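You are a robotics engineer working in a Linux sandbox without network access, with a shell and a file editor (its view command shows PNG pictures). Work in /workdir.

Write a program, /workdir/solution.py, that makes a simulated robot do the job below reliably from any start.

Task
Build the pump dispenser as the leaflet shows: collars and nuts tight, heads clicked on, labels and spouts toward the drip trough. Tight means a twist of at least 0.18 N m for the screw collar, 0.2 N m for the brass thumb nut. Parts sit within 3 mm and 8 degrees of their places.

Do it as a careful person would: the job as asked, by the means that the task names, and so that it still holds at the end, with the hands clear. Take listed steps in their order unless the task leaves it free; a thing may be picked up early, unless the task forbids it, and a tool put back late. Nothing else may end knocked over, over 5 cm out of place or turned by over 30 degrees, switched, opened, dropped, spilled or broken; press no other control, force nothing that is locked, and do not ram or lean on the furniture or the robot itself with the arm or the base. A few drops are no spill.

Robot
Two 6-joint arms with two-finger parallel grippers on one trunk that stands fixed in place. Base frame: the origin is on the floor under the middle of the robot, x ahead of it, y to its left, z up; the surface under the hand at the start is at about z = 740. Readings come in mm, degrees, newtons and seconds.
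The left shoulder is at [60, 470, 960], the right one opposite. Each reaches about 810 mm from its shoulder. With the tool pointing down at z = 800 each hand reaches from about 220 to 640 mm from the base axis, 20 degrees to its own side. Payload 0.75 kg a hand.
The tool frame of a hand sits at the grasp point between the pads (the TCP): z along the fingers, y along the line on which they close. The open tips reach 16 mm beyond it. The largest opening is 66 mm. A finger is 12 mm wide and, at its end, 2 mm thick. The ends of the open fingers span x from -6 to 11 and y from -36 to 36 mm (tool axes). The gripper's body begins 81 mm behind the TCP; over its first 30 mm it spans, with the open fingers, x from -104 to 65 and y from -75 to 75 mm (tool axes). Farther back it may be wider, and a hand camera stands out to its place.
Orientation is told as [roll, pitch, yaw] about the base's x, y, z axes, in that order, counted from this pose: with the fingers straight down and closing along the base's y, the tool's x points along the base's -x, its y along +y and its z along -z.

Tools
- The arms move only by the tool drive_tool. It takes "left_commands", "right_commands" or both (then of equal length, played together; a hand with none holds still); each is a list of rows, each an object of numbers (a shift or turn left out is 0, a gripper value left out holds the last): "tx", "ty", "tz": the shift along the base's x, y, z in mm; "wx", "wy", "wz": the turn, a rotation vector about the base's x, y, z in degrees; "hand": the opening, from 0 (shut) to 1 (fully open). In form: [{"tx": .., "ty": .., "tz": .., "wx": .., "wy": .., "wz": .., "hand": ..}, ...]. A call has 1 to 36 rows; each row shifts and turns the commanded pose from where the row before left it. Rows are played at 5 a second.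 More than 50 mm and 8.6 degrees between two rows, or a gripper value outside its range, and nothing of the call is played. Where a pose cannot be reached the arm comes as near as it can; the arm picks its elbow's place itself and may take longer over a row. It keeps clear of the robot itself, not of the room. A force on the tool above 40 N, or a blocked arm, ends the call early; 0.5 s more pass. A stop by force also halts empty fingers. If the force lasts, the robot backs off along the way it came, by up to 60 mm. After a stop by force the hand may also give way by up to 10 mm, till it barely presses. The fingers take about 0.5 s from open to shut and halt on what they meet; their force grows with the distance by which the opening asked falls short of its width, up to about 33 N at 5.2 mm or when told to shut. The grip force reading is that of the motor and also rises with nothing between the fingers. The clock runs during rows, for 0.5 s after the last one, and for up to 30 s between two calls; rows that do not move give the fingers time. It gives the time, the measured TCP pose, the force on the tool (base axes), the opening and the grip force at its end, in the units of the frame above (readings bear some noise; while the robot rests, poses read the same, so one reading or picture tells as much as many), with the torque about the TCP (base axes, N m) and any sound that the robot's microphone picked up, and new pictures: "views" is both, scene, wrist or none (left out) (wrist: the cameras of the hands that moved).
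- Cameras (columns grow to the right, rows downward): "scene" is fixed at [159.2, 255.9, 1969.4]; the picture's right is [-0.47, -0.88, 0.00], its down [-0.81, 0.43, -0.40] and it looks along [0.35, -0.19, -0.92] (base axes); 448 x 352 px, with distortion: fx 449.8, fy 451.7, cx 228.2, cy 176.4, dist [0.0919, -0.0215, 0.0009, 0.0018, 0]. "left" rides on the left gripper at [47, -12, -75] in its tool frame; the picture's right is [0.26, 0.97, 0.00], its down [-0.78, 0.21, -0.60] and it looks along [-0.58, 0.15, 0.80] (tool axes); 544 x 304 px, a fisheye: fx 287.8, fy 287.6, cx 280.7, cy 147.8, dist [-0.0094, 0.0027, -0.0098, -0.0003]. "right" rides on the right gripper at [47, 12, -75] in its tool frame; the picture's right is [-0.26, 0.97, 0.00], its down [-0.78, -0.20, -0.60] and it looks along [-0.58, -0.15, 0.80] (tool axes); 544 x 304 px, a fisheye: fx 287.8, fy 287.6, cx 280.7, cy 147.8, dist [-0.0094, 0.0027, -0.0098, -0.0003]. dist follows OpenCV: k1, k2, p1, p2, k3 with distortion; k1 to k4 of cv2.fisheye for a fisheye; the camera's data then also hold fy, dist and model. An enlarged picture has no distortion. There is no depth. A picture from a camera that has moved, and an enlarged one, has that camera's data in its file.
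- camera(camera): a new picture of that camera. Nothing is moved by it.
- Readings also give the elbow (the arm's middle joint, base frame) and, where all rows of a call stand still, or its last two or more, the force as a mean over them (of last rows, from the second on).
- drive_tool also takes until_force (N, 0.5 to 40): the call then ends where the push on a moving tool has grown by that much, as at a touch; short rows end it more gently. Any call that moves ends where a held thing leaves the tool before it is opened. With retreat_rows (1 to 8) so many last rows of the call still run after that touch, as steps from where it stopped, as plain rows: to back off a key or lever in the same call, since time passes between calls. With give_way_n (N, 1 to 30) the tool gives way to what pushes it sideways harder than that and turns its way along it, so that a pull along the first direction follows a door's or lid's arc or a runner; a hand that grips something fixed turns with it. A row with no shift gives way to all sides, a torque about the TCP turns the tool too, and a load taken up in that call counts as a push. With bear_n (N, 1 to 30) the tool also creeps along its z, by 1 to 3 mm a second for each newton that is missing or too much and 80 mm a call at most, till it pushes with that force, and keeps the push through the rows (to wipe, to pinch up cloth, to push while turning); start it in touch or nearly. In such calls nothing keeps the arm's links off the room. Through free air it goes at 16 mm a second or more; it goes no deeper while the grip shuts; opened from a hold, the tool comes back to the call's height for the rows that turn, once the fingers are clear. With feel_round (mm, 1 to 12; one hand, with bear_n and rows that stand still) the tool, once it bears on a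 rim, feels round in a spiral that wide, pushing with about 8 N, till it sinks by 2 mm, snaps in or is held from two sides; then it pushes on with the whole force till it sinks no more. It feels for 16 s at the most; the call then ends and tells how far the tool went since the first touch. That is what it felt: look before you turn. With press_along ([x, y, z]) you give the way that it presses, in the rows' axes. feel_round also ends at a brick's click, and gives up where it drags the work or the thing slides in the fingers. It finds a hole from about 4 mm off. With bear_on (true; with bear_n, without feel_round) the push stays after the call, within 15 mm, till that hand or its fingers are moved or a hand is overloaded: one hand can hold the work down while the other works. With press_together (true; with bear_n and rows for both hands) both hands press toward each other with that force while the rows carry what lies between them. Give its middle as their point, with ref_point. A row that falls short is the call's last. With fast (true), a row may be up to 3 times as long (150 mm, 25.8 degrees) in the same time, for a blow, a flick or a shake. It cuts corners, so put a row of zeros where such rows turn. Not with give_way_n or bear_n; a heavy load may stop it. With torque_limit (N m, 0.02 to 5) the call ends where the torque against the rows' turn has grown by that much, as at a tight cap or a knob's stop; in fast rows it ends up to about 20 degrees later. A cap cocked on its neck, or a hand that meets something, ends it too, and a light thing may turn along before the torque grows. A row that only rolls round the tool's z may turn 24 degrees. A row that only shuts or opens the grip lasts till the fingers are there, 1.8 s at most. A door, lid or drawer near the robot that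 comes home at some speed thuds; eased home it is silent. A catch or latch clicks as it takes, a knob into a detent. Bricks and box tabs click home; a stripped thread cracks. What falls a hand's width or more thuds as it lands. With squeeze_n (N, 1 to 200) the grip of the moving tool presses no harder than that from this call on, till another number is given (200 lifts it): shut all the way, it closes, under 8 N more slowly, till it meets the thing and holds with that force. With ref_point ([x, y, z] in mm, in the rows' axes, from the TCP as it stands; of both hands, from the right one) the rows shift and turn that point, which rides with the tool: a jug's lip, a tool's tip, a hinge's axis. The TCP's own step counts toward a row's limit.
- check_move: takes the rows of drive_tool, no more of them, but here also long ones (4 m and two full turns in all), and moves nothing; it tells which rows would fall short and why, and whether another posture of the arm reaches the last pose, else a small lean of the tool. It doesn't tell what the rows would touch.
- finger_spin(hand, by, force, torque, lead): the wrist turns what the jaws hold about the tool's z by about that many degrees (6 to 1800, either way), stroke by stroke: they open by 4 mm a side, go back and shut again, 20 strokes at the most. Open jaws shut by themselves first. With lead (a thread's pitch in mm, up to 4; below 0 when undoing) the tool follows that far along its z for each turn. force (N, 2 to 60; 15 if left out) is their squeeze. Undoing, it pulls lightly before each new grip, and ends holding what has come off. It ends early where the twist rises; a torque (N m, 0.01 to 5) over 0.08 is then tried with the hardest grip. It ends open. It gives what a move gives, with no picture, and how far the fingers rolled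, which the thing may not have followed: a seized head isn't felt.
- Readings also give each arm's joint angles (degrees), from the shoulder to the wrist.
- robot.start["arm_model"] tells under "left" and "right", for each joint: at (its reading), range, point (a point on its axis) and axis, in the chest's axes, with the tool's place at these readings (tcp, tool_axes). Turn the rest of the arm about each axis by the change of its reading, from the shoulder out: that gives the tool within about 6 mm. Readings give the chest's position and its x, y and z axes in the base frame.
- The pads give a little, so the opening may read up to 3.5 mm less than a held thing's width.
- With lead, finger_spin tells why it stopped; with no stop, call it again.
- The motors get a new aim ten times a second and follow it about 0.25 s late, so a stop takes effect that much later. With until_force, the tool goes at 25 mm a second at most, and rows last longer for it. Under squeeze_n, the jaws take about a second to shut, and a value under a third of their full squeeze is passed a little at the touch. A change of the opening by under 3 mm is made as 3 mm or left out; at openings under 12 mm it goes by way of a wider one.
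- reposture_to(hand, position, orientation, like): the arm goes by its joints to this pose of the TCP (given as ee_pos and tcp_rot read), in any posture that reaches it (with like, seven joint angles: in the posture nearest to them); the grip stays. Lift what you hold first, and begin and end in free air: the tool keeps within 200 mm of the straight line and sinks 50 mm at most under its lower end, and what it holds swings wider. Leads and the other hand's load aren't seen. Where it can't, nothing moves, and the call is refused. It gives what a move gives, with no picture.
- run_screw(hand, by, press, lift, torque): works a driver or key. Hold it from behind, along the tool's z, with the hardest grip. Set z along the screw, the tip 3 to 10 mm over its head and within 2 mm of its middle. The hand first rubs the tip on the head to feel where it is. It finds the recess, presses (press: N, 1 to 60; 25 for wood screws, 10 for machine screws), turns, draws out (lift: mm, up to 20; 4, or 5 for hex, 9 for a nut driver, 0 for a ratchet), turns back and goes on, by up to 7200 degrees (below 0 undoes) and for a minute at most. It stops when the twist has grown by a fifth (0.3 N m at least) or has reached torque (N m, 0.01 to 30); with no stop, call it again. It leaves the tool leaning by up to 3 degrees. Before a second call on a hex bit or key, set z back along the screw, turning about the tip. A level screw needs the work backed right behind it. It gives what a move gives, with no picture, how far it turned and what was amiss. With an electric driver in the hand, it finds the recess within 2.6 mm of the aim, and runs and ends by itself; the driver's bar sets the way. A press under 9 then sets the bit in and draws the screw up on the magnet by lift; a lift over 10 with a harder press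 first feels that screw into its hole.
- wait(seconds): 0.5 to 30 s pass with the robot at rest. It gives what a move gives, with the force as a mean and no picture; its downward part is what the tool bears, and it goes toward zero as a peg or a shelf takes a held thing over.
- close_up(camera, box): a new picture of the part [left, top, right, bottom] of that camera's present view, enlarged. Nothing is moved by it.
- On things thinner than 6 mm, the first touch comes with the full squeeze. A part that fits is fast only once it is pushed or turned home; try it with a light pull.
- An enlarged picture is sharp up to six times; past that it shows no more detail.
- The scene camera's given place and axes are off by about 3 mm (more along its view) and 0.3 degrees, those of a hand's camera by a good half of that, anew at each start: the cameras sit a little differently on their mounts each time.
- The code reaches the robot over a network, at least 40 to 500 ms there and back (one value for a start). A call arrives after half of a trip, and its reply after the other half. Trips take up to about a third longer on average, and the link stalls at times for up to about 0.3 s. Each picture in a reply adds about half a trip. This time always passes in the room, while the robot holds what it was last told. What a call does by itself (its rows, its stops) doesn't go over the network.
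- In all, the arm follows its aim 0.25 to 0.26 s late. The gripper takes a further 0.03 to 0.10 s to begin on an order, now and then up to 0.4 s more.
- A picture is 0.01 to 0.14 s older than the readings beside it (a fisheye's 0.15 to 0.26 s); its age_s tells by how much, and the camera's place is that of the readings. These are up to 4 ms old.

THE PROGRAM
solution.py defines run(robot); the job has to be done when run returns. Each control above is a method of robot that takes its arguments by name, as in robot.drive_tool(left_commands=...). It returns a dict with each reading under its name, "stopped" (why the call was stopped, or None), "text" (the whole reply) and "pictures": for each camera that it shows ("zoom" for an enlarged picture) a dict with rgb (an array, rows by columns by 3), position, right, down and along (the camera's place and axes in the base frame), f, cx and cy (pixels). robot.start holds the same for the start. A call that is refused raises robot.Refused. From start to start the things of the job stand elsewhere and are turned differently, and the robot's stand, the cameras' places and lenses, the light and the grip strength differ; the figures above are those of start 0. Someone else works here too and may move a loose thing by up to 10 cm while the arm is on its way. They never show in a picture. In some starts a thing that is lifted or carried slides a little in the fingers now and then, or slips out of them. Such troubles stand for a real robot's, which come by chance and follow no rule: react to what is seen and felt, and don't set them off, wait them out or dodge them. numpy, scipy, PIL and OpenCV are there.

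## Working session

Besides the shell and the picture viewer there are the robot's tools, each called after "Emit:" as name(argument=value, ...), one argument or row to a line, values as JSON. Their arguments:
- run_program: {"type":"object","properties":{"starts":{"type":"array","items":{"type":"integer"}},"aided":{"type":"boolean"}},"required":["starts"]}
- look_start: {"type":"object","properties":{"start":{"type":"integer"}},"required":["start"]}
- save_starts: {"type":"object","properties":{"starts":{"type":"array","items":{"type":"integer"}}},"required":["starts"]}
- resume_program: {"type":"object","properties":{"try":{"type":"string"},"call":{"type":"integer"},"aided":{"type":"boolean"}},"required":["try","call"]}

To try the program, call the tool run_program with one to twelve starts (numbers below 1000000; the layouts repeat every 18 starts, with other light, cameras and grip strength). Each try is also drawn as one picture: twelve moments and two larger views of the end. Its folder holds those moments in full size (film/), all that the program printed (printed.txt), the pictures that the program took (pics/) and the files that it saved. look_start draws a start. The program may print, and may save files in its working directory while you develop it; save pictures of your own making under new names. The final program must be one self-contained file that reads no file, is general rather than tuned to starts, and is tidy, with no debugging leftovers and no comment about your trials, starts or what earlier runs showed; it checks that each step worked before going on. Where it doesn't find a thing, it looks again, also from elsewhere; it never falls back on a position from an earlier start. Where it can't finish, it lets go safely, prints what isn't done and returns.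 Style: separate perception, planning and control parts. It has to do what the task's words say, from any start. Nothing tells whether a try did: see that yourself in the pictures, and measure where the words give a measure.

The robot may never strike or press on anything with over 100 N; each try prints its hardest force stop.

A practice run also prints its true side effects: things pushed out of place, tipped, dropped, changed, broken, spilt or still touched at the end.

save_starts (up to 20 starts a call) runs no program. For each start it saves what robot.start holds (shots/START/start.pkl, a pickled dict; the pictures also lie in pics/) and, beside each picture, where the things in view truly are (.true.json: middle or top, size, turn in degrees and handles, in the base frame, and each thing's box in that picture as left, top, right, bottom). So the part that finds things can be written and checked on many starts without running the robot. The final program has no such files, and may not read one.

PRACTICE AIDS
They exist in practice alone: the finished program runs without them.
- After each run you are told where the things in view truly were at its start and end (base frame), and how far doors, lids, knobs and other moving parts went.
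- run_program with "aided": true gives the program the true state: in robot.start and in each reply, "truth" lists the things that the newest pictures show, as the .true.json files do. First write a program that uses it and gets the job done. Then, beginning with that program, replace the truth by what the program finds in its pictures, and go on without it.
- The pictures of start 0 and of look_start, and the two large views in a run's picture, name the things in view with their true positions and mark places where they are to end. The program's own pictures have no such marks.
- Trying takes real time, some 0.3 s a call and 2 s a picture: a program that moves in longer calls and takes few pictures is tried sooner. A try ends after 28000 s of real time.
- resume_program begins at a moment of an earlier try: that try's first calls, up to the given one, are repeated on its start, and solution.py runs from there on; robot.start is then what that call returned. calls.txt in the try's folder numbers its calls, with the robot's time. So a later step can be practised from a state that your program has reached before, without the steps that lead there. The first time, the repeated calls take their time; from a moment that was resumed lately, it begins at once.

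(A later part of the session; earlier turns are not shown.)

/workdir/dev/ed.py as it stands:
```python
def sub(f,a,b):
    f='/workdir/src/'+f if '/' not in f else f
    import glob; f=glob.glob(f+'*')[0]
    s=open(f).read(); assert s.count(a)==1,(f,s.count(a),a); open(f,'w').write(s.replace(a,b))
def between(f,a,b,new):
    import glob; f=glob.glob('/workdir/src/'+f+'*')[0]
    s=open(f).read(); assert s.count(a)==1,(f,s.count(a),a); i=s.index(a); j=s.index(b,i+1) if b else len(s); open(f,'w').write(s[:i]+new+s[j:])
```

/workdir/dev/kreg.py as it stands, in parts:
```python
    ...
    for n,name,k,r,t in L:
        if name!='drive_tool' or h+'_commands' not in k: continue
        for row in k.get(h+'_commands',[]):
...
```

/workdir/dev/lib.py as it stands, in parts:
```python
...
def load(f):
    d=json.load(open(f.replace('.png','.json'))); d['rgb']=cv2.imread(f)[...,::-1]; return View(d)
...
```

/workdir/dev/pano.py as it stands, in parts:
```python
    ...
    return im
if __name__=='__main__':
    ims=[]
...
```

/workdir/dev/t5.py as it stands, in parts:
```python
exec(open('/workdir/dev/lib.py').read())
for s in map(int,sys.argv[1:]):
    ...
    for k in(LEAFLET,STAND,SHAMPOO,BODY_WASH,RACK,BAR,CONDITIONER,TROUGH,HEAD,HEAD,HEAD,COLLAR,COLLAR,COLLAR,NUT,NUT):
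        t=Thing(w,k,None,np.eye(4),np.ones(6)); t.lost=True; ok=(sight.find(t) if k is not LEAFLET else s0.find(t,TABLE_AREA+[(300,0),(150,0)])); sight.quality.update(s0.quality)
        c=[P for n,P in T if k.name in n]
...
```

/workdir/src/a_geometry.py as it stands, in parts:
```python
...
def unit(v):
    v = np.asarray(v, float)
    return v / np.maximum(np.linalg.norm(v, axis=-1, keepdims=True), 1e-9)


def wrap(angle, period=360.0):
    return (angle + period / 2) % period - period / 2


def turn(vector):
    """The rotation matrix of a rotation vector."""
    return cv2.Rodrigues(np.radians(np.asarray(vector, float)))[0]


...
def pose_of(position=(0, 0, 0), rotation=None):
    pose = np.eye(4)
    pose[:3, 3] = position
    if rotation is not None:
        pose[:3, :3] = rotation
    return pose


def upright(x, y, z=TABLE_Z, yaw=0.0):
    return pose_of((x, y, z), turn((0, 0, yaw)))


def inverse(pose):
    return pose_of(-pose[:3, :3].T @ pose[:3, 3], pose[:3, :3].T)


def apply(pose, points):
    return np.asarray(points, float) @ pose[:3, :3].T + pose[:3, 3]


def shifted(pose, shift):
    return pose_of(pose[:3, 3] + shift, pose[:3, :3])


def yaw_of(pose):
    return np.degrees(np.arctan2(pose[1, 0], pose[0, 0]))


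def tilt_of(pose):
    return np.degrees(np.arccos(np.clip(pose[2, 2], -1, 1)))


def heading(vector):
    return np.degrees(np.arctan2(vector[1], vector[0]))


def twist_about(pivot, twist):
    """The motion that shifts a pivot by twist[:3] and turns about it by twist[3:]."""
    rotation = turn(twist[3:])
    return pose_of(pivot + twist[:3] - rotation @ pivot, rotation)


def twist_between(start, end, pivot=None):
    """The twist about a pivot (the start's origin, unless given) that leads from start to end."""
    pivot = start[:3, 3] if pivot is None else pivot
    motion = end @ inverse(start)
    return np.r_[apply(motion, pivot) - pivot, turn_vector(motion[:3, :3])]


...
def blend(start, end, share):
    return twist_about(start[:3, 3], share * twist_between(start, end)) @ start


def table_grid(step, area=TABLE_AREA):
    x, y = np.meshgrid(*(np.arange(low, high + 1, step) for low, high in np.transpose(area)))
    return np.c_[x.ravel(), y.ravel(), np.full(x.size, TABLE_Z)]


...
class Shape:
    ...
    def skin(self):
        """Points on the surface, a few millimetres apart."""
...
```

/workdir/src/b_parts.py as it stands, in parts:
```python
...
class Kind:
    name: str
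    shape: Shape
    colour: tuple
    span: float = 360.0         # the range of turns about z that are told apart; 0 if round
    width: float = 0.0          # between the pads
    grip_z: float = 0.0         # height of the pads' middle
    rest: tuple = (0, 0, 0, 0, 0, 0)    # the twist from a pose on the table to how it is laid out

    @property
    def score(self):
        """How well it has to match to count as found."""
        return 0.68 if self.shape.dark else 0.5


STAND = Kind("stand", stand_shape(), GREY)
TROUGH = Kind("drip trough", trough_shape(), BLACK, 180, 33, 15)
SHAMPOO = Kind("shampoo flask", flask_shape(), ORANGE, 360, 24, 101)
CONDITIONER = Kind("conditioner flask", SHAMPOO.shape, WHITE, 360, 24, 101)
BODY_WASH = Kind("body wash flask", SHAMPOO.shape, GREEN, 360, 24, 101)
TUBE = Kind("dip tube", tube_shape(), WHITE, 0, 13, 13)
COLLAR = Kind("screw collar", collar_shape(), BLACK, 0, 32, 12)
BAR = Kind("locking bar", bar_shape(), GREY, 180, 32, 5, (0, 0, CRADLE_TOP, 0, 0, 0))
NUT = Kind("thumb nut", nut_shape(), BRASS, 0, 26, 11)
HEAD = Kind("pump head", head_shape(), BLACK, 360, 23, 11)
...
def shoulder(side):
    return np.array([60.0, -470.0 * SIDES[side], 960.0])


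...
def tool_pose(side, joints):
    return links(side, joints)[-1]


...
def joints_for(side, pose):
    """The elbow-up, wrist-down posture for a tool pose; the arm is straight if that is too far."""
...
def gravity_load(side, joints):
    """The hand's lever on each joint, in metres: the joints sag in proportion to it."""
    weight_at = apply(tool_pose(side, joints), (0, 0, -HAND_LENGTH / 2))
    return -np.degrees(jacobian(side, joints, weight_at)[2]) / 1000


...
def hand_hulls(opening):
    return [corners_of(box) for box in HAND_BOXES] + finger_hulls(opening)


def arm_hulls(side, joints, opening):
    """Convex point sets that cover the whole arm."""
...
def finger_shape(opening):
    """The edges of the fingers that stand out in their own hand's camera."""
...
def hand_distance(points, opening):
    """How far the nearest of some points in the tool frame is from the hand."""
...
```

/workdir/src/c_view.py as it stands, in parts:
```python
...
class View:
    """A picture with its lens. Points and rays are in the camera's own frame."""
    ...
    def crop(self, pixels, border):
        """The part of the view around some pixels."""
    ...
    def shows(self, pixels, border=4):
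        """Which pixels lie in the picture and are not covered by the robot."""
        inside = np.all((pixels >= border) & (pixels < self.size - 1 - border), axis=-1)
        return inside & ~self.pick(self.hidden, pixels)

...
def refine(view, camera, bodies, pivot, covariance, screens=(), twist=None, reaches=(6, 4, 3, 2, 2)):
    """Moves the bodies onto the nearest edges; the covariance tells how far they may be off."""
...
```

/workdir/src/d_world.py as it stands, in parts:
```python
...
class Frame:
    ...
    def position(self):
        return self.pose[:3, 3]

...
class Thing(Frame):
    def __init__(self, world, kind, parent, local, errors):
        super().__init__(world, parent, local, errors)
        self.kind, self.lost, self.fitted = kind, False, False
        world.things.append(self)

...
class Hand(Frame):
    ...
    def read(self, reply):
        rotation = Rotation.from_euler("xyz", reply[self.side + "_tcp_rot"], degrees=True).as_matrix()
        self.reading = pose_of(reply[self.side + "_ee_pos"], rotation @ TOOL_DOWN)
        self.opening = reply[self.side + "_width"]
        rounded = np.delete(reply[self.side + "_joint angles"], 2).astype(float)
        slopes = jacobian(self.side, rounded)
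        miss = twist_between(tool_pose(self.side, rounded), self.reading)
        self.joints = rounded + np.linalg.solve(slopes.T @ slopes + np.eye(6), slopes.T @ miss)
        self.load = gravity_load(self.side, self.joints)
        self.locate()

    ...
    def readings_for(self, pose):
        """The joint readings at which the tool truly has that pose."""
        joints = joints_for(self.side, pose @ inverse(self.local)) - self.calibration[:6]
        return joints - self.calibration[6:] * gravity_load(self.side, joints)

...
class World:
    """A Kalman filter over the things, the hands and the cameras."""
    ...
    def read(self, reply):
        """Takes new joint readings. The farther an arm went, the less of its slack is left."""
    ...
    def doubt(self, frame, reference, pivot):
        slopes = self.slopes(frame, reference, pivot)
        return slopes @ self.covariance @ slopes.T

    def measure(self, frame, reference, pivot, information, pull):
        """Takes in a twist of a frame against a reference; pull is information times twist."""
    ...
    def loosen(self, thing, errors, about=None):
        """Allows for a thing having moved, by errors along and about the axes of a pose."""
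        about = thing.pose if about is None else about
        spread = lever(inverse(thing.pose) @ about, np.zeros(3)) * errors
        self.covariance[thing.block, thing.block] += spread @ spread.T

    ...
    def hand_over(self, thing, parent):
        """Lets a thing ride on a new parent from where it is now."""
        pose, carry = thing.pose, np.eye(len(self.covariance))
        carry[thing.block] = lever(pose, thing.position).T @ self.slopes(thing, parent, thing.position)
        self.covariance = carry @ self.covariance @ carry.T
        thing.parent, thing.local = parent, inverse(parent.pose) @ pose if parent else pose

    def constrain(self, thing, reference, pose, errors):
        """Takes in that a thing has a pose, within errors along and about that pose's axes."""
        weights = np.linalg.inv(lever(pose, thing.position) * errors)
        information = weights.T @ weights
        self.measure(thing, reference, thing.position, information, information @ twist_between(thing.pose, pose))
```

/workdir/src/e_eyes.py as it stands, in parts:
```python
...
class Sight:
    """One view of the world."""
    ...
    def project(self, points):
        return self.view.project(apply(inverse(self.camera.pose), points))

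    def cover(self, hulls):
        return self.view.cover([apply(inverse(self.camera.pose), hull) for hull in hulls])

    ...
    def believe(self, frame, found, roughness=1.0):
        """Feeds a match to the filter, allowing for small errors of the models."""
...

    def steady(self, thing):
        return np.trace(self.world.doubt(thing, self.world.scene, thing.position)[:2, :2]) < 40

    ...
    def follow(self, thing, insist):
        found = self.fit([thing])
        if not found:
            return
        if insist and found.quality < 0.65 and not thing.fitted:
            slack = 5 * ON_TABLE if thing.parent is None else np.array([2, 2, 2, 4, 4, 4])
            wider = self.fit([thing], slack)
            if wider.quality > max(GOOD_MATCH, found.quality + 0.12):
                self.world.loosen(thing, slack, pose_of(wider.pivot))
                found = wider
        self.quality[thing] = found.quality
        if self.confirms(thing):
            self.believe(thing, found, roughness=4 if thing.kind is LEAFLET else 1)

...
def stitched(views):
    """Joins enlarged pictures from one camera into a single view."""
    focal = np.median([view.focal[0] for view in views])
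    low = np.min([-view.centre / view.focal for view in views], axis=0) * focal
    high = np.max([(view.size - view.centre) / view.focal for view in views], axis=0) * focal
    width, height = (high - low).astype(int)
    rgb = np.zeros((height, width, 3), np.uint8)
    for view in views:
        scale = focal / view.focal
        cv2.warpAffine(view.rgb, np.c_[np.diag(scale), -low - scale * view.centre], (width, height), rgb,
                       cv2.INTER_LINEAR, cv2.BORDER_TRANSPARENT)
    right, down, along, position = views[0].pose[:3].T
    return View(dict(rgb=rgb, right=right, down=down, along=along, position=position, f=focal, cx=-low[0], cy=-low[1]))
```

```bash
cd /workdir && cat > src/f_plan.py <<'E'
# ======================================================================================
# Planning
# ======================================================================================

BUILDER = "left"            # the arm that assembles
WRIST_REACH = 593.0         # from the shoulder, with the elbow still a little bent
JOINT_RANGE = np.array([(-165, -95, 28, -100, 14, -166), (165, 68.5, 165, 100, 120, 166)])
JOINT_MARGIN = np.array([10, 2, 6, 40, 10, 40])
PAD = np.array([0.0, 0.0, 11.0])        # the middle of the grip in the tool frame
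AZIMUTHS = np.arange(0, 360, 15)


@dataclass(eq=False)
class Place:
    """Where a part belongs."""
    kind: Kind
    stand: Thing
    offset: tuple           # from the part that it sits on, or else from the stand
    entry: float            # how far above its seat the part first meets the assembly
    base: "Place" = None
    thing: Thing = None     # the part, once it is fitted

    @property
    def host(self):
        return self.base.thing if self.base else self.stand

    @property
    def pose(self):
        return pose_of(apply(self.host.pose, self.offset), self.stand.pose[:3, :3])


def leaflet_places(stand):
    """All places in the order of the leaflet's steps."""
    floor = PLATE[2]
    trough = [Place(TROUGH, stand, (SEAT_X, 0, floor), 5)]
    flasks = [Place(kind, stand, (ROW_X, y, floor), POCKET_TOP - floor) for kind, y in zip(FLASKS, POCKET_YS)]
    tubes = [Place(TUBE, stand, (0, 0, NECK_TOP), TUBE_LENGTH, flask) for flask in flasks]
    collars = [Place(COLLAR, stand, (0, 0, 94), NECK_TOP + STEM_TOP - 94, flask) for flask in flasks]
    bar = [Place(BAR, stand, (ROW_X, 0, POST_TOP), floor + NECK_TOP + STEM_TOP - POST_TOP)]
    nuts = [Place(NUT, stand, (ROW_X, y, POST_TOP + BAR_THICKNESS), 14) for y in POST_YS]
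    heads = [Place(HEAD, stand, (0, 0, STEM_TOP - 10), 10, tube) for tube in tubes]
    return trough + flasks + tubes + collars + bar + nuts + heads


def obstacles(world, *but):
    return np.vstack([np.zeros((0, 3))] + [thing.skin for thing in world.all() if thing not in but])


def reach_to(side, points):
    return np.linalg.norm((points - shoulder(side))[..., :2], axis=-1)


def tool_rotation(azimuth, pitch=0.0, roll=0.0):
    """The hand camera looks toward the azimuth, and with a pitch the fingers point that way too."""
    return turn(azimuth * UP) @ turn((0, -pitch, 0)) @ turn((roll, 0, 0)) @ TOOL_DOWN


def within_reach(side, tool):
    """The tool pose, drawn toward the shoulder at the same height if it is too far off."""
    wrist = apply(tool, -HAND_LENGTH * UP) - shoulder(side)
    excess = np.linalg.norm(wrist[:2]) - np.sqrt(WRIST_REACH ** 2 - wrist[2] ** 2)
    return shifted(tool, -max(excess, 0) * unit(wrist * (1, 1, 0)))


def lowest(tool, opening):
    return apply(tool, np.vstack(hand_hulls(opening)))[:, 2].min()


def above_table(tool, opening):
    return shifted(tool, max(TABLE_Z + 0.7 - lowest(tool, opening), 0) * UP)


def clearance(tool, opening, points):
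    return hand_distance(apply(inverse(tool), points), opening)


def nearby(points, centre, radius=270):
    return points[np.linalg.norm(points - centre, axis=1) < radius]


def strain(hand, tool):
    """A cost that grows toward the ends of the joints' ranges and is infinite past them."""
    joints = joints_for(hand.side, tool)
    readings = joints - (hand.true_joints - hand.joints)
    margins = np.minimum(np.minimum(joints, readings) - JOINT_RANGE[0], JOINT_RANGE[1] - readings)
    return np.exp(-margins / JOINT_MARGIN).sum() if margins.min() > 0 else np.inf


def effort(hand, tool, opening, rise, points):
    """The cost of working at a tool pose among obstacle points, and of rising from there."""
    cost = strain(hand, tool)
    if cost < np.inf:
        cost = max(cost, strain(hand, shifted(tool, rise * UP)))
    if cost < np.inf:
        gap = clearance(tool, opening, points)
        cost += 4 * np.exp(-gap / 6) if gap > -3 else np.inf
    return cost


def travel_height(world, hand, goal):
    """A height of the TCP at which the hand and its load pass over all that is near their way."""
    ends = [joints_for(hand.side, pose) for pose in (hand.pose, goal)]
    poses = [tool_pose(hand.side, joints) for joints in np.linspace(*ends, 7)]
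    body = np.vstack(hand_hulls(hand.opening) + ([apply(hand.held.local, hand.held.kind.shape.skin)] if hand.held else []))
    hang = max(-(body @ pose[2, :3]).min() for pose in poses)
    points = obstacles(world, hand.held, *world.all(LEAFLET))
    near = np.any([np.linalg.norm(points[:, :2] - pose[:2, 3], axis=1) < 170 for pose in poses], axis=0)
    return points[near, 2].max(initial=TABLE_Z) + hang + 25


def viewpoint(hand, point, azimuth, distance, slants=(25, 35, 45, 55, 65)):
    """A tool pose from which the hand camera sees a point clear of the fingers; None if there is none."""
    in_tool = hand.camera.local[:3, 3] + distance * turn((0, -24, 0)) @ UP
    rotations = [tool_rotation(azimuth, slant - 24) for slant in slants]
    tools = [pose_of(point - rotation @ in_tool, rotation) for rotation in rotations]
    return next((tool for tool in tools if strain(hand, tool) < 2 and lowest(tool, FULL_OPENING) > TABLE_Z + 180), None)


@dataclass
class Carry:
    """A way for a hand to take a thing to a goal."""
    cost: float
    hand: Hand
    thing: Thing
    grip: np.ndarray = None     # the tool's pose in the thing's frame
    spin: float = 0.0           # the turn that the thing's symmetry allows on top of the goal's


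def grip_pose(kind, azimuth, pitch, roll):
    rotation = tool_rotation(azimuth, pitch, roll)
    return pose_of(kind.grip_z * UP - rotation @ PAD, rotation)


def leans(kind, fitting):
    """The (pitch, roll) pairs to try. For a fit, the camera has to look down past the part."""
    if fitting:
        return [(pitch, 0) for pitch in ((0, -10, -20, -28, -36, -44) if kind is TUBE else (0,))]
    return list(itertools.product((0, 12, -12, 24, -24, 36), (0, 10, -10, 20, -20, 30, -30) if kind.span == 180 else (0,)))


def plan_carry(world, hand, thing, goal, rise, fitting, start=None):
    """The easiest grip that suits both where a thing is and where it has to go."""
    kind, start = thing.kind, thing.pose if start is None else start
    others = obstacles(world, thing)
    at_start, at_goal = nearby(others, start[:3, 3]), nearby(others, goal[:3, 3])
    azimuths = AZIMUTHS
    if kind.span == 180:
        azimuths = (90, 270)
    elif kind is HEAD:
        azimuths = AZIMUTHS[np.abs(wrap(AZIMUTHS, 180)) <= 30]
    best = Carry(np.inf, hand, thing)
    for pitch, roll in sorted(leans(kind, fitting), key=lambda lean: abs(lean[0]) + 2 * abs(lean[1])):
        lean_cost = (abs(pitch) + 2 * abs(roll)) / 25
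        if lean_cost > best.cost:
            break

        @functools.cache
        def put_cost(azimuth, pitch=pitch, roll=roll):
            tool = above_table(goal @ grip_pose(kind, azimuth, pitch, roll), kind.release_width)
            return effort(hand, tool, kind.release_width, rise, at_goal)

        for azimuth in azimuths:
            grip = grip_pose(kind, azimuth, pitch, roll)
            cost = lean_cost + effort(hand, start @ grip, kind.approach_width, kind.lift, at_start)
            if cost < best.cost and lowest(start @ grip, kind.approach_width) > TABLE_Z - 2:
                spin = min(np.arange(0, 360, kind.span or 15), key=lambda spin: put_cost((azimuth + spin) % 360))
                carry = Carry(cost + put_cost((azimuth + spin) % 360), hand, thing, grip, spin)
                best = min(best, carry, key=lambda option: option.cost)
    return best


def gaps_to(points):
    """A function that tells how far spots on the table are from the nearest of some points."""
    cell, origin = 4, TABLE_AREA[0] - 200
    size = ((TABLE_AREA[1] + 200 - origin) / cell).astype(int)

    def cells(spots):
        return tuple(np.moveaxis(np.clip((spots[..., :2] - origin) / cell, 0, size - 1).astype(int), -1, 0))

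    free = np.ones(size, np.uint8)
    free[cells(points)] = 0
    gaps = cell * cv2.distanceTransform(free, cv2.DIST_L2, 5)
    return lambda spots: gaps[cells(spots)]


def free_spots(world, hand, thing, keep_clear):
    """Yields poses on the table with room about them that both that hand and the builder reach."""
    points = np.vstack([obstacles(world, thing), keep_clear])
    gaps, tall_gaps = gaps_to(points), gaps_to(points[points[:, 2] > TABLE_Z + 70])
    spots = table_grid(10)
    spots = spots[(np.abs(reach_to(BUILDER, spots) - 425) < 140) & (reach_to(hand.side, spots) < 670)]
    spot_cost = (np.maximum(110 - tall_gaps(spots), 0) / 25 + np.linalg.norm(spots - thing.position, axis=1) / 500
                 + np.maximum(reach_to(BUILDER, spots) - 535, 0) / 30 + np.maximum(reach_to(hand.side, spots) - 560, 0) / 50)
    turns = np.arange(-thing.kind.span / 2, thing.kind.span / 2, 15) if thing.kind.span else np.zeros(1)
    rim = thing.kind.shape.skin[::max(1, len(thing.kind.shape.skin) // 80)]
    costs = []
    for angle in turns:
        footprints = spots[:, None] + rim @ turn((yaw_of(thing.pose) + angle) * UP).T
        gap = gaps(footprints).min(1)
        on_table = np.all((footprints[..., :2] > TABLE_AREA[0] + 15) & (footprints[..., :2] < TABLE_AREA[1] - 15), (1, 2))
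        costs.append(np.where(on_table & (gap > 12), spot_cost + np.maximum(40 - gap, 0) / 8 + abs(angle) / 180, np.inf))
    costs = np.array(costs)
    while costs.min() < np.inf:
        row, column = np.unravel_index(costs.argmin(), costs.shape)
        yield upright(*spots[column], yaw_of(thing.pose) + turns[row])
        costs[np.ix_(np.abs(turns - turns[row]) < 25, np.linalg.norm(spots - spots[column], axis=1) < 35)] = np.inf


def plan_shift(world, thing, keep_clear=np.zeros((0, 3))):
    """A (carry, spot) that brings a thing to where the builder can take it from straight above."""
    plans = []
    for hand in world.hands.values():
        if plan_carry(world, hand, thing, thing.pose, 0, False).cost == np.inf:
            continue
        for spot in itertools.islice(free_spots(world, hand, thing, keep_clear), 12):
            if plan_carry(world, world.hands[BUILDER], thing, spot, 0, True, start=spot).cost < 4:
                carry = plan_carry(world, hand, thing, spot, 30, False)
                if carry.cost < np.inf:
                    plans.append((carry, spot))
                    break
    return min(plans, key=lambda plan: plan[0].cost, default=None)


def beyond_reach(stand_pose):
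    """By how much the farthest place on the stand is too far for the builder's upright tool."""
    posts, pockets = (reach_to(BUILDER, apply(stand_pose, [(ROW_X, y, 0) for y in ys])) for ys in (POST_YS, POCKET_YS))
    return max(posts.max() - 556, pockets.max() - 536)


def swept(points, shift):
    return np.vstack([points + step for step in np.linspace(0, shift, 2 + int(np.linalg.norm(shift) / 20))])


def stand_shift(world, stand):
    """The straight move that brings the stand into reach past the fewest things."""
    options = []
    for direction in (turn(angle * UP)[:, 0] for angle in range(90, 200, 6)):
        shifts = (length * direction for length in range(20, 420, 10))
        shift = next((shift for shift in shifts if beyond_reach(shifted(stand.pose, shift)) < -18), None)
        if shift is None or (stand.skin + shift)[:, 0].min() < TABLE_AREA[0, 0] + 30:
            continue
        gaps = gaps_to(swept(stand.skin, shift))
        cost = np.linalg.norm(shift) / 100 + np.maximum(630 - reach_to("right", stand.skin + shift).min(), 0) / 30
        for thing in world.all():
            if thing is not stand and thing.parent is None:
                cost += np.clip((45 - gaps(thing.skin).min()) / 15, 0, 1 if thing.kind.width else 3) ** 3
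        options.append((cost, shift))
    return min(options, key=lambda option: option[0], default=(None, None))[1]


@dataclass
class Drag:
    """A pull on the stand by shut fingers in one of its pockets."""
    cost: float
    hand: Hand
    hook: np.ndarray        # the tool's pose in the stand's frame
    shift: np.ndarray


def plan_drag(world, stand, shift):
    points = obstacles(world, *[thing for thing in world.all() if thing.kind.width and thing.parent is None])
    best = None
    for hand, y, slew, pitch in itertools.product(world.hands.values(), POCKET_YS, range(-45, 46, 15), range(0, 49, 8)):
        tips = apply(stand.pose, (ROW_X, y, POCKET_TOP - 24 + pitch / 4))
        azimuth = heading(tips - shoulder(hand.side)) + slew
        rotation = tool_rotation(azimuth, pitch)
        tool = pose_of(tips + pitch / 4 * turn(azimuth * UP)[:, 0] - rotation @ (4, 0, TIP_Z), rotation)
        share = next((share for share in (1, 0.6, 0.3) if strain(hand, shifted(tool, share * shift)) < 2), 0)
        if share:
            moment = np.cross(tips - apply(stand.pose, (8, 0, 0)), unit(shift))[2]
            cost = (effort(hand, tool, 0, 40, nearby(points, tips)) + 4 * (1 - share) + abs(moment) / 50
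                    + abs(wrap(azimuth + 180 - heading(shift))) / 50)
            if cost < (best.cost if best else np.inf):
                best = Drag(cost, hand, inverse(stand.pose) @ tool, share * shift)
    return best


def drag_room(stand, drag, shift):
    """Points in the space that the stand and the low parts of the dragging hand pass through."""
    hand = apply(stand.pose @ drag.hook, np.vstack(hand_hulls(0)))
    return swept(stand.skin, shift), swept(hand[hand[:, 2] < TABLE_Z + 130], drag.shift)


def in_the_way(world, stand_room, hand_room):
    """The loose things that a drag would run into, the tall ones first."""
    stand_gaps, hand_gaps = gaps_to(stand_room), gaps_to(hand_room)
    things = [thing for thing in world.all() if thing.kind.width and thing.parent is None
              and (stand_gaps(thing.skin).min() < 22 or thing.kind in FLASKS and hand_gaps(thing.skin).min() < 25)]
    return sorted(things, key=lambda thing: -thing.kind.grip_z)


E
cat > src/g_arm.py <<'E'
# ======================================================================================
# Control: moving an arm
# ======================================================================================

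class Setback(Exception):
    """A step has not worked, but may be tried again."""


class Give:
    """Learns how far soft joints stay from their aims: by a bias, by sag under load, and by friction."""

    def __init__(self):
        self.terms = np.c_[np.zeros(6), (0, 2.45, 1.8, 1, 1, 0), (0.35, 0.85, 0.45, 0.15, 0.22, 0.4)]
        self.covariance = np.tile(np.diag([0.1, 0.7, 0.2]) ** 2, (6, 1, 1))

    @staticmethod
    def causes(load, ways):
        return np.c_[np.ones(6), load, -ways]

    def expected(self, load, ways):
        return np.sum(self.terms * self.causes(load, ways), axis=1)

    def unsettle(self, error):
        self.covariance[:, 0, 0] += np.square(error)

    def learn(self, load, ways, found):
        """Takes in what was found after a free move, for the joints that were driven."""
        surprise = found - self.expected(load, ways)
        for joint in np.flatnonzero(ways):
            cause = self.causes(load, ways)[joint]
            shared = self.covariance[joint] @ cause
            gain = shared / (cause @ shared + (0.06, 0.12, 0.2, 0.05, 0.12, 0.08)[joint] ** 2)
            self.terms[joint] += gain * surprise[joint]
            self.covariance[joint] -= np.outer(gain, shared)


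class Arm:
    REST = np.array([0.0, -10.0, 105.0, 0.0, 85.0, 0.0])
    IDLE = np.array([0.03, 0.04, 0.06, 0.08, 0.08, 0.15])   # joint moves that are not worth making
    ROW_KEYS = ("tx", "ty", "tz", "wx", "wy", "wz")

    def __init__(self, robot, world, side):
        self.robot, self.world, self.side, self.hand = robot, world, side, world.hands[side]
        self.give = Give()
        self.command, self.in_step = self.hand.reading, False

    def call(self, control, **arguments):
        try:
            reply = getattr(self.robot, control)(**arguments)
        except self.robot.Refused as refusal:
            raise Setback(f"the robot refused a move: {refusal}") from refusal
        self.world.read(reply)
        return reply

    def aim_for(self, joints, ways=np.zeros(6)):
        return tool_pose(self.side, joints - self.give.expected(gravity_load(self.side, joints), ways))

    def get_in_step(self):
        """Sets the commanded pose outright, which rows cannot do. The hand has to be in free air."""
        self.command, self.in_step = self.aim_for(self.hand.joints), True
        angles = Rotation.from_matrix(self.command[:3, :3] @ TOOL_DOWN).as_euler("xyz", degrees=True)
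        self.call("reposture_to", hand=self.side, position=self.command[:3, 3].tolist(),
                  orientation=angles.tolist(), like=np.insert(self.hand.joints, 2, 0).tolist())

    def play(self, aims, opening=None, **options):
        """Drives the commanded pose through some aims, one row each where the limits allow it."""
        rows, grip = [], {} if opening is None else {"hand": min(opening / FULL_OPENING, 1.0)}
        for aim in aims:
            twist = twist_between(self.command, aim)
            count = 1 + int(max(np.linalg.norm(twist[:3]) / 49, np.linalg.norm(twist[3:]) / 8.4))
            rows += [dict(zip(self.ROW_KEYS, np.round(twist / count, 4).tolist()), **grip)] * count
            self.command = aim
        for first in range(0, len(rows), 36):
            reply = self.call("drive_tool", **{self.side + "_commands": rows[first:first + 36]}, **options)
            if reply["stopped"] or "out of reach" in reply["text"]:
                self.command, self.in_step = self.hand.reading, False
                self.check_load()
                raise Setback(f"the {self.side} arm stopped: {reply['stopped'] or 'out of reach'}")
        self.check_load()

    def check_load(self):
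        thing = self.hand.held
        if thing and self.hand.opening < thing.kind.width / 4:
            self.world.hand_over(thing, None)
            self.hand.held, thing.lost = None, True
            raise Setback(f"the {thing.kind.name} slipped out of the fingers")

    def follow(self, postures, pace=45.0, opening=None, free=True):
        """Takes the joint readings through some postures at up to pace mm a row, easing out."""
        postures = np.vstack([self.hand.joints, postures])
        poses = [tool_pose(self.side, joints) for joints in postures]
        twists = np.array([twist_between(start, end) for start, end in zip(poses, poses[1:])])
        steps = np.maximum(np.linalg.norm(twists[:, :3], axis=1), 5.6 * np.linalg.norm(twists[:, 3:], axis=1))
        marks = np.r_[0, np.cumsum(steps + 1e-6)]
        stops, stride = [marks[-1]], 1.5
        while stops[0] > 1.5 * stride or stops[0] > pace / 2:
            stops.insert(0, stops[0] - min(stride, stops[0] / 1.5))
            stride = min(3 * stride, pace)
        aims, reached, ways = [], self.hand.joints, np.zeros(6)
        for stop in stops:
            joints = np.array([np.interp(stop, marks, column) for column in postures.T])
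            change = joints - reached
            moving = (np.abs(change) > self.IDLE) | (change * ways > 0)
            ways = np.where(moving, np.sign(change), ways)
            if not aims:
                aims.append(self.aim_for(reached, 0.75 * ways))
            reached = np.where(moving, joints, reached)
            aims.append(self.aim_for(reached, ways))
        self.play(aims + aims[-1:], opening)
        self.give.unsettle(0.02 + min(marks[-1] / 4000, 0.1))
        if free and self.in_step:
            self.give.learn(self.hand.load, ways, self.hand.joints - joints_for(self.side, self.command))

    def line(self, start, end):
        """The joint readings along a straight way, as far as it lies within reach."""
        count = 2 + int(np.linalg.norm(twist_between(start, end)) / 10)
        poses = [blend(start, end, share) for share in np.linspace(0, 1, count)]
        return [self.hand.readings_for(pose if strain(self.hand, pose) < np.inf else within_reach(self.side, pose))
                for pose in poses]

    def go(self, goal, pace=25.0, opening=None, free=True):
        self.follow(self.line(self.hand.pose, goal)[1:], pace, opening, free)

    def travel(self, goal, opening=None):
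        """Goes up, over whatever stands in between, and down to a goal."""
        height = travel_height(self.world, self.hand, goal)
        rise, sink = (self.line(pose, shifted(pose, max(height - pose[2, 3], 0) * UP)) for pose in (self.hand.pose, goal))
        if not self.in_step:
            self.follow(rise)
            self.get_in_step()
            rise = rise[-1:]
        over = np.linspace(rise[-1], sink[-1], 12)
        if opening is None or abs(opening - self.hand.opening) < 3:
            self.follow([*rise, *over, *sink[::-1]])
        else:
            self.follow([*rise, *over])
            self.follow(sink[::-1], opening=opening)
        if self.hand.held:
            self.world.loosen(self.hand.held, (1, 0.1, 1, 0.3, 2, 0.5), self.hand.pose @ pose_of(PAD))

    def rest(self, swing=0.0):
        joints = self.REST + swing * np.eye(6)[0]
        if np.abs(joints - self.hand.true_joints).max() > 8:
            self.travel(tool_pose(self.side, joints), None if self.hand.held else FULL_OPENING)

    def set_opening(self, opening):
        self.play([self.command], opening)

    def sight(self):
        return Sight(self.world, View(self.robot.camera(camera=self.side)["pictures"][self.side]), self.hand.camera)

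    def look(self, *wanted):
        return self.sight().track(*wanted)

    def align(self, goal, wanted, tolerance, tries=4):
        """Looks and corrects until the hand is at goal(), a pose that follows what is seen."""
        for attempt in range(tries):
            sight = self.look(*wanted)
            miss = twist_between(self.hand.pose, goal(), apply(self.hand.pose, PAD))
            if attempt == tries - 1 or np.linalg.norm(miss * (1, 1, 0.2, 1, 1, 0.7)) < tolerance:
                return sight
            self.go(goal())


E
cat > src/h_job.py <<'E'
# ======================================================================================
# Control: finding and handling the parts
# ======================================================================================

class Robot:
    """The two arms and their cameras."""

    def __init__(self, robot):
        self.robot, self.world = robot, World(robot.start)
        self.arms = {side: Arm(robot, self.world, side) for side in SIDES}

    def use(self, side):
        """Gives one arm, once the other is out of its way."""
        for other in self.arms.values():
            if other.side != side and other.hand.joints[0] > -10:
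                other.rest()
        return self.arms[side]

    def clear_view(self, area):
        """Swings each arm aside until it hides as little as it can of an area from the scene camera."""
        sight = Sight(self.world, self.world.overview, self.world.scene)
        pixels = sight.project(table_grid(20, area))
        for side, arm in self.arms.items():
            hidden = {swing: sight.view.pick(sight.cover(arm_hulls(side, Arm.REST + (swing, 0, 0, 0, 0, 0), 66)), pixels).sum()
                      for swing in (0, -40, -75)}
            arm.rest(min(hidden, key=hidden.get))

    def survey(self, area):
        """An enlarged view of an area from the scene camera."""
        self.clear_view(area)
        overview, tiles = self.world.overview, []
        counts = np.ceil((area[1] - area[0]) / 305).astype(int)
        for cell in np.ndindex(*counts):
            middle = area[0] + (np.add(cell, 0.5) / counts) * (area[1] - area[0])
            point = apply(inverse(overview.pose), (*middle, TABLE_Z + 30))
            half = 205 * overview.focal / point[2] * overview.size / overview.size[1]
            corner = np.clip(overview.project(point) - half, 0, np.maximum(overview.size - 2 * half, 0))
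            box = np.r_[corner, np.minimum(corner + 2 * half, overview.size)].astype(int).tolist()
            tiles.append(View(self.robot.close_up(camera="scene", box=box)["pictures"]["zoom"]))
        return Sight(self.world, stitched(tiles), self.world.scene)

    def peer_at(self, point, *wanted, side=None, distance=320):
        """Looks at a point with a hand camera; None if no arm gets there."""
        side = side or min(SIDES, key=lambda side: reach_to(side, point))
        azimuth = heading(point - shoulder(side))
        for extra in (0, 60, 120):
            tool = viewpoint(self.world.hands[side], point, azimuth, distance + extra)
            if tool is not None:
                self.use(side).travel(tool, FULL_OPENING)
                return self.arms[side].look(*wanted)
        return None

    def sights_of(self, area):
        """Yields views of an area: the scene camera's, then the hands', beginning with what was hidden."""
        sight = self.survey(area)
        yield sight
        grid = table_grid(20, area)
        hidden = grid[~sight.view.shows(sight.project(grid))]
        for spot in sorted(table_grid(200, area + [(90,), (-10,)]), key=lambda spot: -len(nearby(hidden, spot, 130))):
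            sight = self.peer_at(spot)
            if sight:
                yield sight

    def locate(self, things, area=TABLE_AREA):
        """Looks for the lost ones among some things until all are found."""
        for sight in self.sights_of(area):
            if all([sight.find(thing, area) for thing in things if thing.lost]):
                return True
        return False

    def pick(self, carry):
        arm, thing, kind = self.use(carry.hand.side), carry.thing, carry.thing.kind

        def tool(back):
            return above_table(thing.pose @ carry.grip, kind.approach_width) @ pose_of(-back * UP)

        clear = kind.shape.skin[:, 2].max() - kind.grip_z + TIP_Z - PAD[2]
        arm.travel(tool(clear + 25), kind.approach_width)
        planned = thing.position
        if not arm.look(thing).confirms(thing):
            thing.lost = True
            raise Setback(f"the {kind.name} is not where it was")
        if np.linalg.norm(thing.position - planned) > 20:
            raise Setback(f"the {kind.name} has moved")
        arm.go(tool(clear + 4))
        arm.align(lambda: tool(clear + 4), [thing], 3)
        arm.go(tool(0), 15)
        arm.align(lambda: tool(0), [thing], 1.2, 2)
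        arm.set_opening(0)
        if abs(arm.hand.opening - kind.width + 1.5) > 4:
            arm.set_opening(kind.approach_width)
            arm.go(tool(clear + 25))
            self.world.loosen(thing, 5 * ON_TABLE)
            raise Setback(f"the fingers missed the {kind.name}")
        self.world.hand_over(thing, arm.hand)
        arm.hand.held = thing
        pads = arm.hand.pose @ pose_of(PAD)
        self.world.loosen(thing, (0.7, 2, 0.5, 1.5, 1.5, 2), pads)
        miss = np.r_[(pads[:3, 3] - thing.grip_point), 0, 0, 0]
        across = np.r_[pads[:3, 1], 0, 0, 0] / 0.3
        self.world.measure(thing, arm.hand, thing.grip_point, np.outer(across, across), across * (across @ miss))
        arm.give.unsettle(0.1)
        arm.go(shifted(arm.hand.pose, kind.lift * UP))
        return arm

    def release(self, arm, parent):
        """Opens the fingers a little and backs off the thing."""
        thing, arm.hand.held = arm.hand.held, None
        self.world.hand_over(thing, parent)
        arm.set_opening(thing.kind.release_width)
        top = thing.skin[:, 2].max()
        arm.go(shifted(arm.hand.pose, (top + 15 - lowest(arm.hand.pose, arm.hand.opening)) * UP))
        self.world.loosen(thing, (1.5, 1.5, 1.5, 2, 2, 2))

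    def set_down(self, arm, spot):
        thing = arm.hand.held

        def tool(height):
            return shifted(above_table(spot @ inverse(thing.local), thing.kind.release_width), height * UP)

        arm.travel(tool(15))
        arm.look(thing)
        arm.go(tool(-1), 8, free=False)
        self.release(arm, None)
        self.world.loosen(thing, (0, 0, 5, 5, 5, 0))
        self.world.constrain(thing, None, upright(*thing.position[:2], yaw=yaw_of(thing.pose)), 100 * ON_TABLE + 0.15)
        thing.lost = not arm.look(thing).confirms(thing)

    def shift(self, thing, keep_clear=np.zeros((0, 3))):
        plan = plan_shift(self.world, thing, keep_clear)
        if not plan:
            raise Setback(f"there is no way to move the {thing.kind.name}")
        carry, spot = plan
        self.set_down(self.pick(carry), spot @ upright(0, 0, 0, carry.spin))

    def drag(self, stand, drag):
        arm = self.use(drag.hand.side)
        arm.travel(stand.pose @ drag.hook @ pose_of(-55 * UP), 0)
        arm.align(lambda: stand.pose @ drag.hook @ pose_of(-55 * UP), [stand], 4, 3)
        arm.go(stand.pose @ drag.hook, 15)
        start = arm.hand.pose
        end = shifted(start, drag.shift + 25 * unit(drag.shift))
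        arm.go(end, 12, free=False)
        moved = (arm.hand.position - start[:3, 3]) * (1, 1, 0) - 10 * unit(drag.shift)
        arm.go(shifted(start, moved), free=False)
        arm.go(arm.hand.pose @ pose_of(-55 * UP))
        self.world.put(stand, None, shifted(stand.pose, moved), (8, 8, 0.15, 0.15, 0.15, 8))
        stand.lost = not arm.look(stand).confirms(stand)


# ======================================================================================
# The job
# ======================================================================================

class Job(Robot):
    PARTS = (STAND, SHAMPOO, BODY_WASH, RACK, BAR, CONDITIONER, TROUGH) + 3 * (HEAD,) + 3 * (COLLAR,) + 2 * (NUT,)

    def __init__(self, robot):
        super().__init__(robot)
        self.parts = [Thing(self.world, kind) for kind in self.PARTS]
        self.stand = self.parts[0]
        self.places = leaflet_places(self.stand)

    def take_stock(self):
        """Finds all things, and calibrates each hand against them."""
        world = self.world
        for arm in self.arms.values():
            arm.get_in_step()
        self.clear_view(TABLE_AREA)
        overview = Sight(world, View(self.robot.camera(camera="scene")["pictures"]["scene"]), world.scene)
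        overview.find(Thing(world, LEAFLET), TABLE_AREA + [(300, 0), (150, 0)])
        if not self.locate(self.parts):
            raise Setback("not found: " + ", ".join(thing.kind.name for thing in self.parts if thing.lost))
        (rack,), (bar,) = world.all(RACK), world.all(BAR)
        world.put(Thing(world, CRADLE), None, shifted(bar.pose, -CRADLE_TOP * UP), 3 * ON_TABLE)
        for y in SLEEVE_YS:
            self.parts.append(Thing(world, TUBE))
            world.put(self.parts[-1], rack, pose_of((0, y, SLEEVE_TOP)), (1.5, 1.5, 0.3, 0.5, 0.5, 0.1))
        for side, thing in (("right", bar), ("left", self.stand)):
            self.peer_at(thing.position + (-60, 0, 0), thing, side=side).calibrate()

    def bring_stand(self):
        """Clears the way and drags the stand until the builder reaches all of it."""
        for _ in range(20):
            self.recover()
            if beyond_reach(self.stand.pose) < 0:
                return
            shift = stand_shift(self.world, self.stand)
            drag = None if shift is None else plan_drag(self.world, self.stand, shift)
            if not drag:
                break
            rooms = drag_room(self.stand, drag, shift)
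            blocking = in_the_way(self.world, *rooms)
            if blocking:
                self.shift(blocking[0], np.vstack(rooms))
            else:
                self.drag(self.stand, drag)
        raise Setback("the stand cannot be brought into reach")

    def fetch(self, place):
        """Has the builder pick up a part for a place, after the ones out of its reach were passed over."""
        def plan(thing):
            return plan_carry(self.world, self.world.hands[BUILDER], thing, place.pose, place.entry + 12, True)

        loose = [thing for thing in self.world.all(place.kind) if not thing.fitted]
        for thing in loose:
            if plan(thing).cost == np.inf and plan_shift(self.world, thing):
                self.shift(thing)
                self.recover()
        carry = min(map(plan, loose), key=lambda carry: carry.cost)
        if carry.cost == np.inf:
            raise Setback(f"no {place.kind.name} can be taken to its place")
        return self.pick(carry), carry

    def fit(self, place):
        arm, carry = self.fetch(place)
        self.insert(place, arm, carry)

    def insert(self, place, arm, carry):
        thing = carry.thing

        def tool(height):
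            return place.pose @ upright(0, 0, height, carry.spin) @ inverse(thing.local)

        wanted = [thing, self.stand, place.host]
        arm.travel(tool(place.entry + 12))
        arm.look(*wanted)
        arm.go(tool(place.entry + 4))
        arm.align(lambda: tool(place.entry + 4), wanted, 0.8)
        arm.go(tool(-1.5), 8, free=False)
        arm.look(*wanted)
        self.finish(place, arm, carry)

    def finish(self, place, arm, carry):
        thing = carry.thing
        self.release(arm, place.host)
        arm.look(thing, self.stand)
        place.thing, thing.fitted = thing, True

    def recover(self):
        """Finds what has been lost."""
        for thing in self.parts:
            if thing.lost:
                area = np.clip(thing.position[:2] + [(-150,), (150,)], *TABLE_AREA)
                if not (self.locate([thing], area) or self.locate([thing])):
                    raise Setback(f"the {thing.kind.name} cannot be found")

    def steps(self):
        return [self.take_stock, self.bring_stand] + [functools.partial(self.fit, place) for place in self.places]


E
python - <<'E'
import sys; sys.path.insert(0,'dev')
from ed import *
sub('d_','''    def __init__(self, world, kind, parent, local, errors):
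        super().__init__(world, parent, local, errors)
        self.kind, self.lost, self.fitted = kind, False, False''','''    def __init__(self, world, kind):
        super().__init__(world, None, np.eye(4), np.ones(6))
        self.kind, self.lost, self.fitted = kind, True, False''')
sub('b_','''        return 0.68 if self.shape.dark else 0.5
''','''        return 0.68 if self.shape.dark else 0.5

    @property
    def approach_width(self):
        return max(self.width + 22, 44)

    @property
    def release_width(self):
        return self.width + 7
''')
sub('b_','''    rest: tuple = (0, 0, 0, 0, 0, 0) ''','''    lift: float = 25.0          # how far it has to rise to come free
    rest: tuple = (0, 0, 0, 0, 0, 0) ''')
sub('b_','180, 32, 5, (0, 0, CRADLE_TOP','180, 32, 5, rest=(0, 0, CRADLE_TOP')
sub('b_','WHITE, 0, 13, 13)','WHITE, 0, 13, 11, TUBE_LENGTH + 8)')
sub('b_','BLACK, 180, 33, 15)','BLACK, 180, 33, 17)')
sub('e_','''    def steady(self''','''    def calibrate(self):
        """Finds how a hand camera sits on its mount from its own fingers."""
        hand = self.camera.parent
        found = refine(self.view.crop(np.array([(0, 0), self.view.size]), 0, unhidden=True), self.camera.pose,
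                       [(finger_shape(hand.opening), hand.pose)], hand.position,
                       self.world.doubt(hand, self.camera, hand.position), reaches=(10, 6, 4, 3, 2))
        if found.quality > GOOD_MATCH:
            self.believe(hand, found)

    def steady(self''')
between('e_','''        found = refine(self.view.crop(np.array''','''        if found.quality > GOOD''','''        bare = copy.copy(self.view)
        bare.hidden = np.zeros_like(bare.hidden)
        found = refine(bare, self.camera.pose, [(finger_shape(hand.opening), hand.pose)], hand.position,
                       self.world.doubt(hand, self.camera, hand.position), reaches=(10, 6, 4, 3, 2))
''')
E
sed -i 's/Thing(w,k,None,np.eye(4),np.ones(6))/Thing(w,k)/' dev/t5.py
cat > dev/fake.py <<'E'
# kinematic stand-in for the robot: tests planning and paths with perfect knowledge
exec(open('/workdir/dev/lib.py').read())
import traceback
class Fake:
    class Refused(Exception): pass
    def __init__(s,n):
        s.start=pickle.load(open(f'/workdir/shots/{n%18}/start.pkl','rb')); s.t=0; s.calls=0
        s.q={h:np.delete(s.start[h+'_joint angles'],2) for h in SIDES}; s.cmd={h:tool_pose(h,s.q[h]) for h in SIDES}; s.w={h:66. for h in SIDES}; s.g=Give(); s.notes=[]
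    def reply(s):
        r=dict(stopped=None,text='',time=s.t); s.calls+=1
        for h in SIDES:
            P=tool_pose(h,s.q[h]); r[h+'_ee_pos']=P[:3,3]; r[h+'_tcp_rot']=Rotation.from_matrix(P[:3,:3]@TOOL_DOWN).as_euler('xyz',degrees=True); r[h+'_width']=s.w[h]; r[h+'_joint angles']=np.insert(s.q[h],2,0)
        return r
    def step(s,h):
        a=joints_for(h,s.cmd[h])
        if a[2]<13 or a[1]>70 or abs(a[5])>175 or a[4]<8 or a[4]>126: s.notes.append(f'LIMIT {a.round()}')
        a=a+s.g.expected(gravity_load(h,s.q[h]),np.zeros(6)); s.q[h]=np.clip(s.q[h],a-s.g.terms[:,2],a+s.g.terms[:,2])
    def drive_tool(s,**k):
        for h in SIDES:
            rows=k.get(h+'_commands')
            if not rows: continue
            s.t+=len(rows)*.2+.7; w=s.job.world; hand=w.hands[h]; worst=(99,)
            skins=[(t,t.skin) for t in w.all() if t is not hand.held]
            for r in rows:
                tw=np.array([r.get(x,0) for x in Arm.ROW_KEYS]); assert np.linalg.norm(tw[:3])<50 and np.linalg.norm(tw[3:])<8.6
                s.cmd[h]=twist_about(s.cmd[h][:3,3],tw)@s.cmd[h]; s.step(h); P=tool_pose(h,s.q[h])
                if 'hand' in r:
                    near=[t for t in w.all() if t.kind.width and np.linalg.norm(t.grip_point-apply(P,PAD))<8]
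                    s.w[h]=max(r['hand']*66,near[0].kind.width-1 if near else 0)
                for t,sk in skins:
                    if np.linalg.norm(t.position-P[:3,3])<450 and np.linalg.norm(t.grip_point-apply(P,PAD))>25 and not(t.kind is STAND and s.w[h]<1):
                        worst=min(worst,(round(clearance(P,s.w[h],sk),1),t.kind.name))
            if worst[0]<4: s.notes.append(f'{worst[1]} {worst[0]}')
        return s.reply()
    def reposture_to(s,hand,position,orientation,like):
        s.cmd[hand]=pose_of(position,Rotation.from_euler('xyz',orientation,degrees=True).as_matrix()@TOOL_DOWN); s.step(hand); s.t+=1.2; return s.reply()
    def camera(s,camera): return s.start
class Stub:
    def confirms(s,t): return True
    def calibrate(s): pass
    def track(s,*a,**k): return s
Arm.sight=lambda s:Stub()
def trace(cls,name,f):
    old=getattr(cls,name)
    def new(s,*a,**k):
        print(' ',f(s,*a),end='')
        try: return old(s,*a,**k)
        finally:
            if s.robot.notes: print(' !',list(dict.fromkeys(s.robot.notes))[:3],end=''); s.robot.notes.clear()
    setattr(cls,name,new)
trace(Robot,'pick',lambda s,c:f'{c.hand.side[0].upper()}:{c.thing.kind.name.split()[0 if c.thing.kind in FLASKS else -1][:4]}({c.cost:.1f} t{180-tilt_of(c.grip):.0f})')
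trace(Robot,'set_down',lambda s,a,p:f'>{p[0,3]:.0f},{p[1,3]:.0f}')
trace(Robot,'drag',lambda s,st,d:f'DRAG {d.hand.side} c{d.cost:.1f} y{d.hook[1,3]:.0f} t{180-tilt_of(d.hook):.0f} {d.shift[:2].round()}')
trace(Job,'insert',lambda s,*a:'')
def main(n):
    found=pickle.load(open(f'/workdir/keep/s{18+n%18}/found.pkl','rb'))
    if n%18==13: found+=[('screw collar',upright(333,-133)),('screw collar',upright(340,-281)),('thumb nut',upright(400,-380))]
    def find(sight,t,area=None):
        i=[a for a,_ in found].index(t.kind.name); r.job.world.put(t,None,found.pop(i)[1],np.ones(6)*.1); return True
    Sight.find=find; Robot.locate=lambda s,things,area=None:all([find(None,t) for t in things])
    r=Fake(n); r.job=j=Job(r); t0=time.time(); print('==',n,end='')
    for h in j.world.hands.values(): j.world.covariance[h.joint_block,h.joint_block]*=1e-6
    try:
        for st in j.steps(): st()
    except Setback as e: print(' SETBACK',e)
    print(f'\n   sim {r.t:.0f}s calls {r.calls} cpu {time.time()-t0:.0f}s')
if __name__=='__main__':
    for n in map(int,sys.argv[1:]): main(n)
E
export OMP_NUM_THREADS=1 OPENBLAS_NUM_THREADS=1; python dev/fake.py 0 7
```

```text
== 0  L:sham(0.2 t0)  >335,150  L:body(0.3 t0)  >585,550  L:cond(0.2 t0)  >335,290  DRAG left c4.5 y-3 t24 [-60. 284.]  L:trou(6.4 t0)   ! ['stand 0.7', 'stand -2.9']  L:sham(0.5 t0)    L:cond(0.3 t0)    L:body(0.4 t0)    L:tube(3.8 t20)    L:tube(3.9 t28)    L:tube(4.2 t28)    R:coll(0.3 t0)  >315,0  R:coll(0.3 t0)  >265,60  R:coll(0.9 t12)  >375,50  L:coll(1.4 t0)    L:coll(1.4 t0)    L:coll(1.4 t0)    R:bar(1.5 t12)  >325,10  L:bar(1.6 t0)    R:nut(0.4 t0)  >275,-20  R:nut(0.3 t0)  >335,20  L:nut(1.3 t0)    L:nut(1.4 t0)    R:head(0.3 t0)  >295,-10  R:head(0.4 t0)  >295,50  R:head(1.6 t12)  >355,20  L:head(0.9 t0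)    L:head(0.9 t0)    L:head(0.8 t0)  
   sim 729s calls 328 cpu 20s
== 7  L:sham(0.2 t0)  >565,330  L:cond(0.8 t12)  >465,430  L:trou(1.1 t12)  >585,490  DRAG right c5.3 y1 t32 [-156.  141.]  L:body(0.3 t0)  >335,350  DRAG left c1.6 y-4 t8 [-15. 139.]  L:trou(6.4 t0)   ! ['stand 0.7', 'stand -3.0']  L:sham(0.4 t0)    L:cond(0.3 t0)    L:body(0.6 t0)    L:tube(4.0 t28)    L:tube(4.3 t36)    L:tube(4.6 t44)    R:coll(0.3 t0)  >295,-10  R:coll(0.4 t0)  >265,60  R:coll(0.3 t0)  >365,0  L:coll(1.4 t0)    L:coll(1.4 t0)    L:coll(1.4 t0)    R:bar(0.7 t0)  >275,-20  L:bar(1.5 t0)    R:nut(0.3 t0)  >275,-20  R:nut(0.5 t0)  >265,50  L:nut(1.3 t0)    L:nut(1.4 t0)    R:head(0.5 t0)  >315,0  R:head(0.4 t0)  >285,60  R:head(2.1 t24)  >285,130  L:head(1.0 t0)    L:head(1.1 t0)    L:head(1.1 t0)  
   sim 806s calls 348 cpu 24s
```

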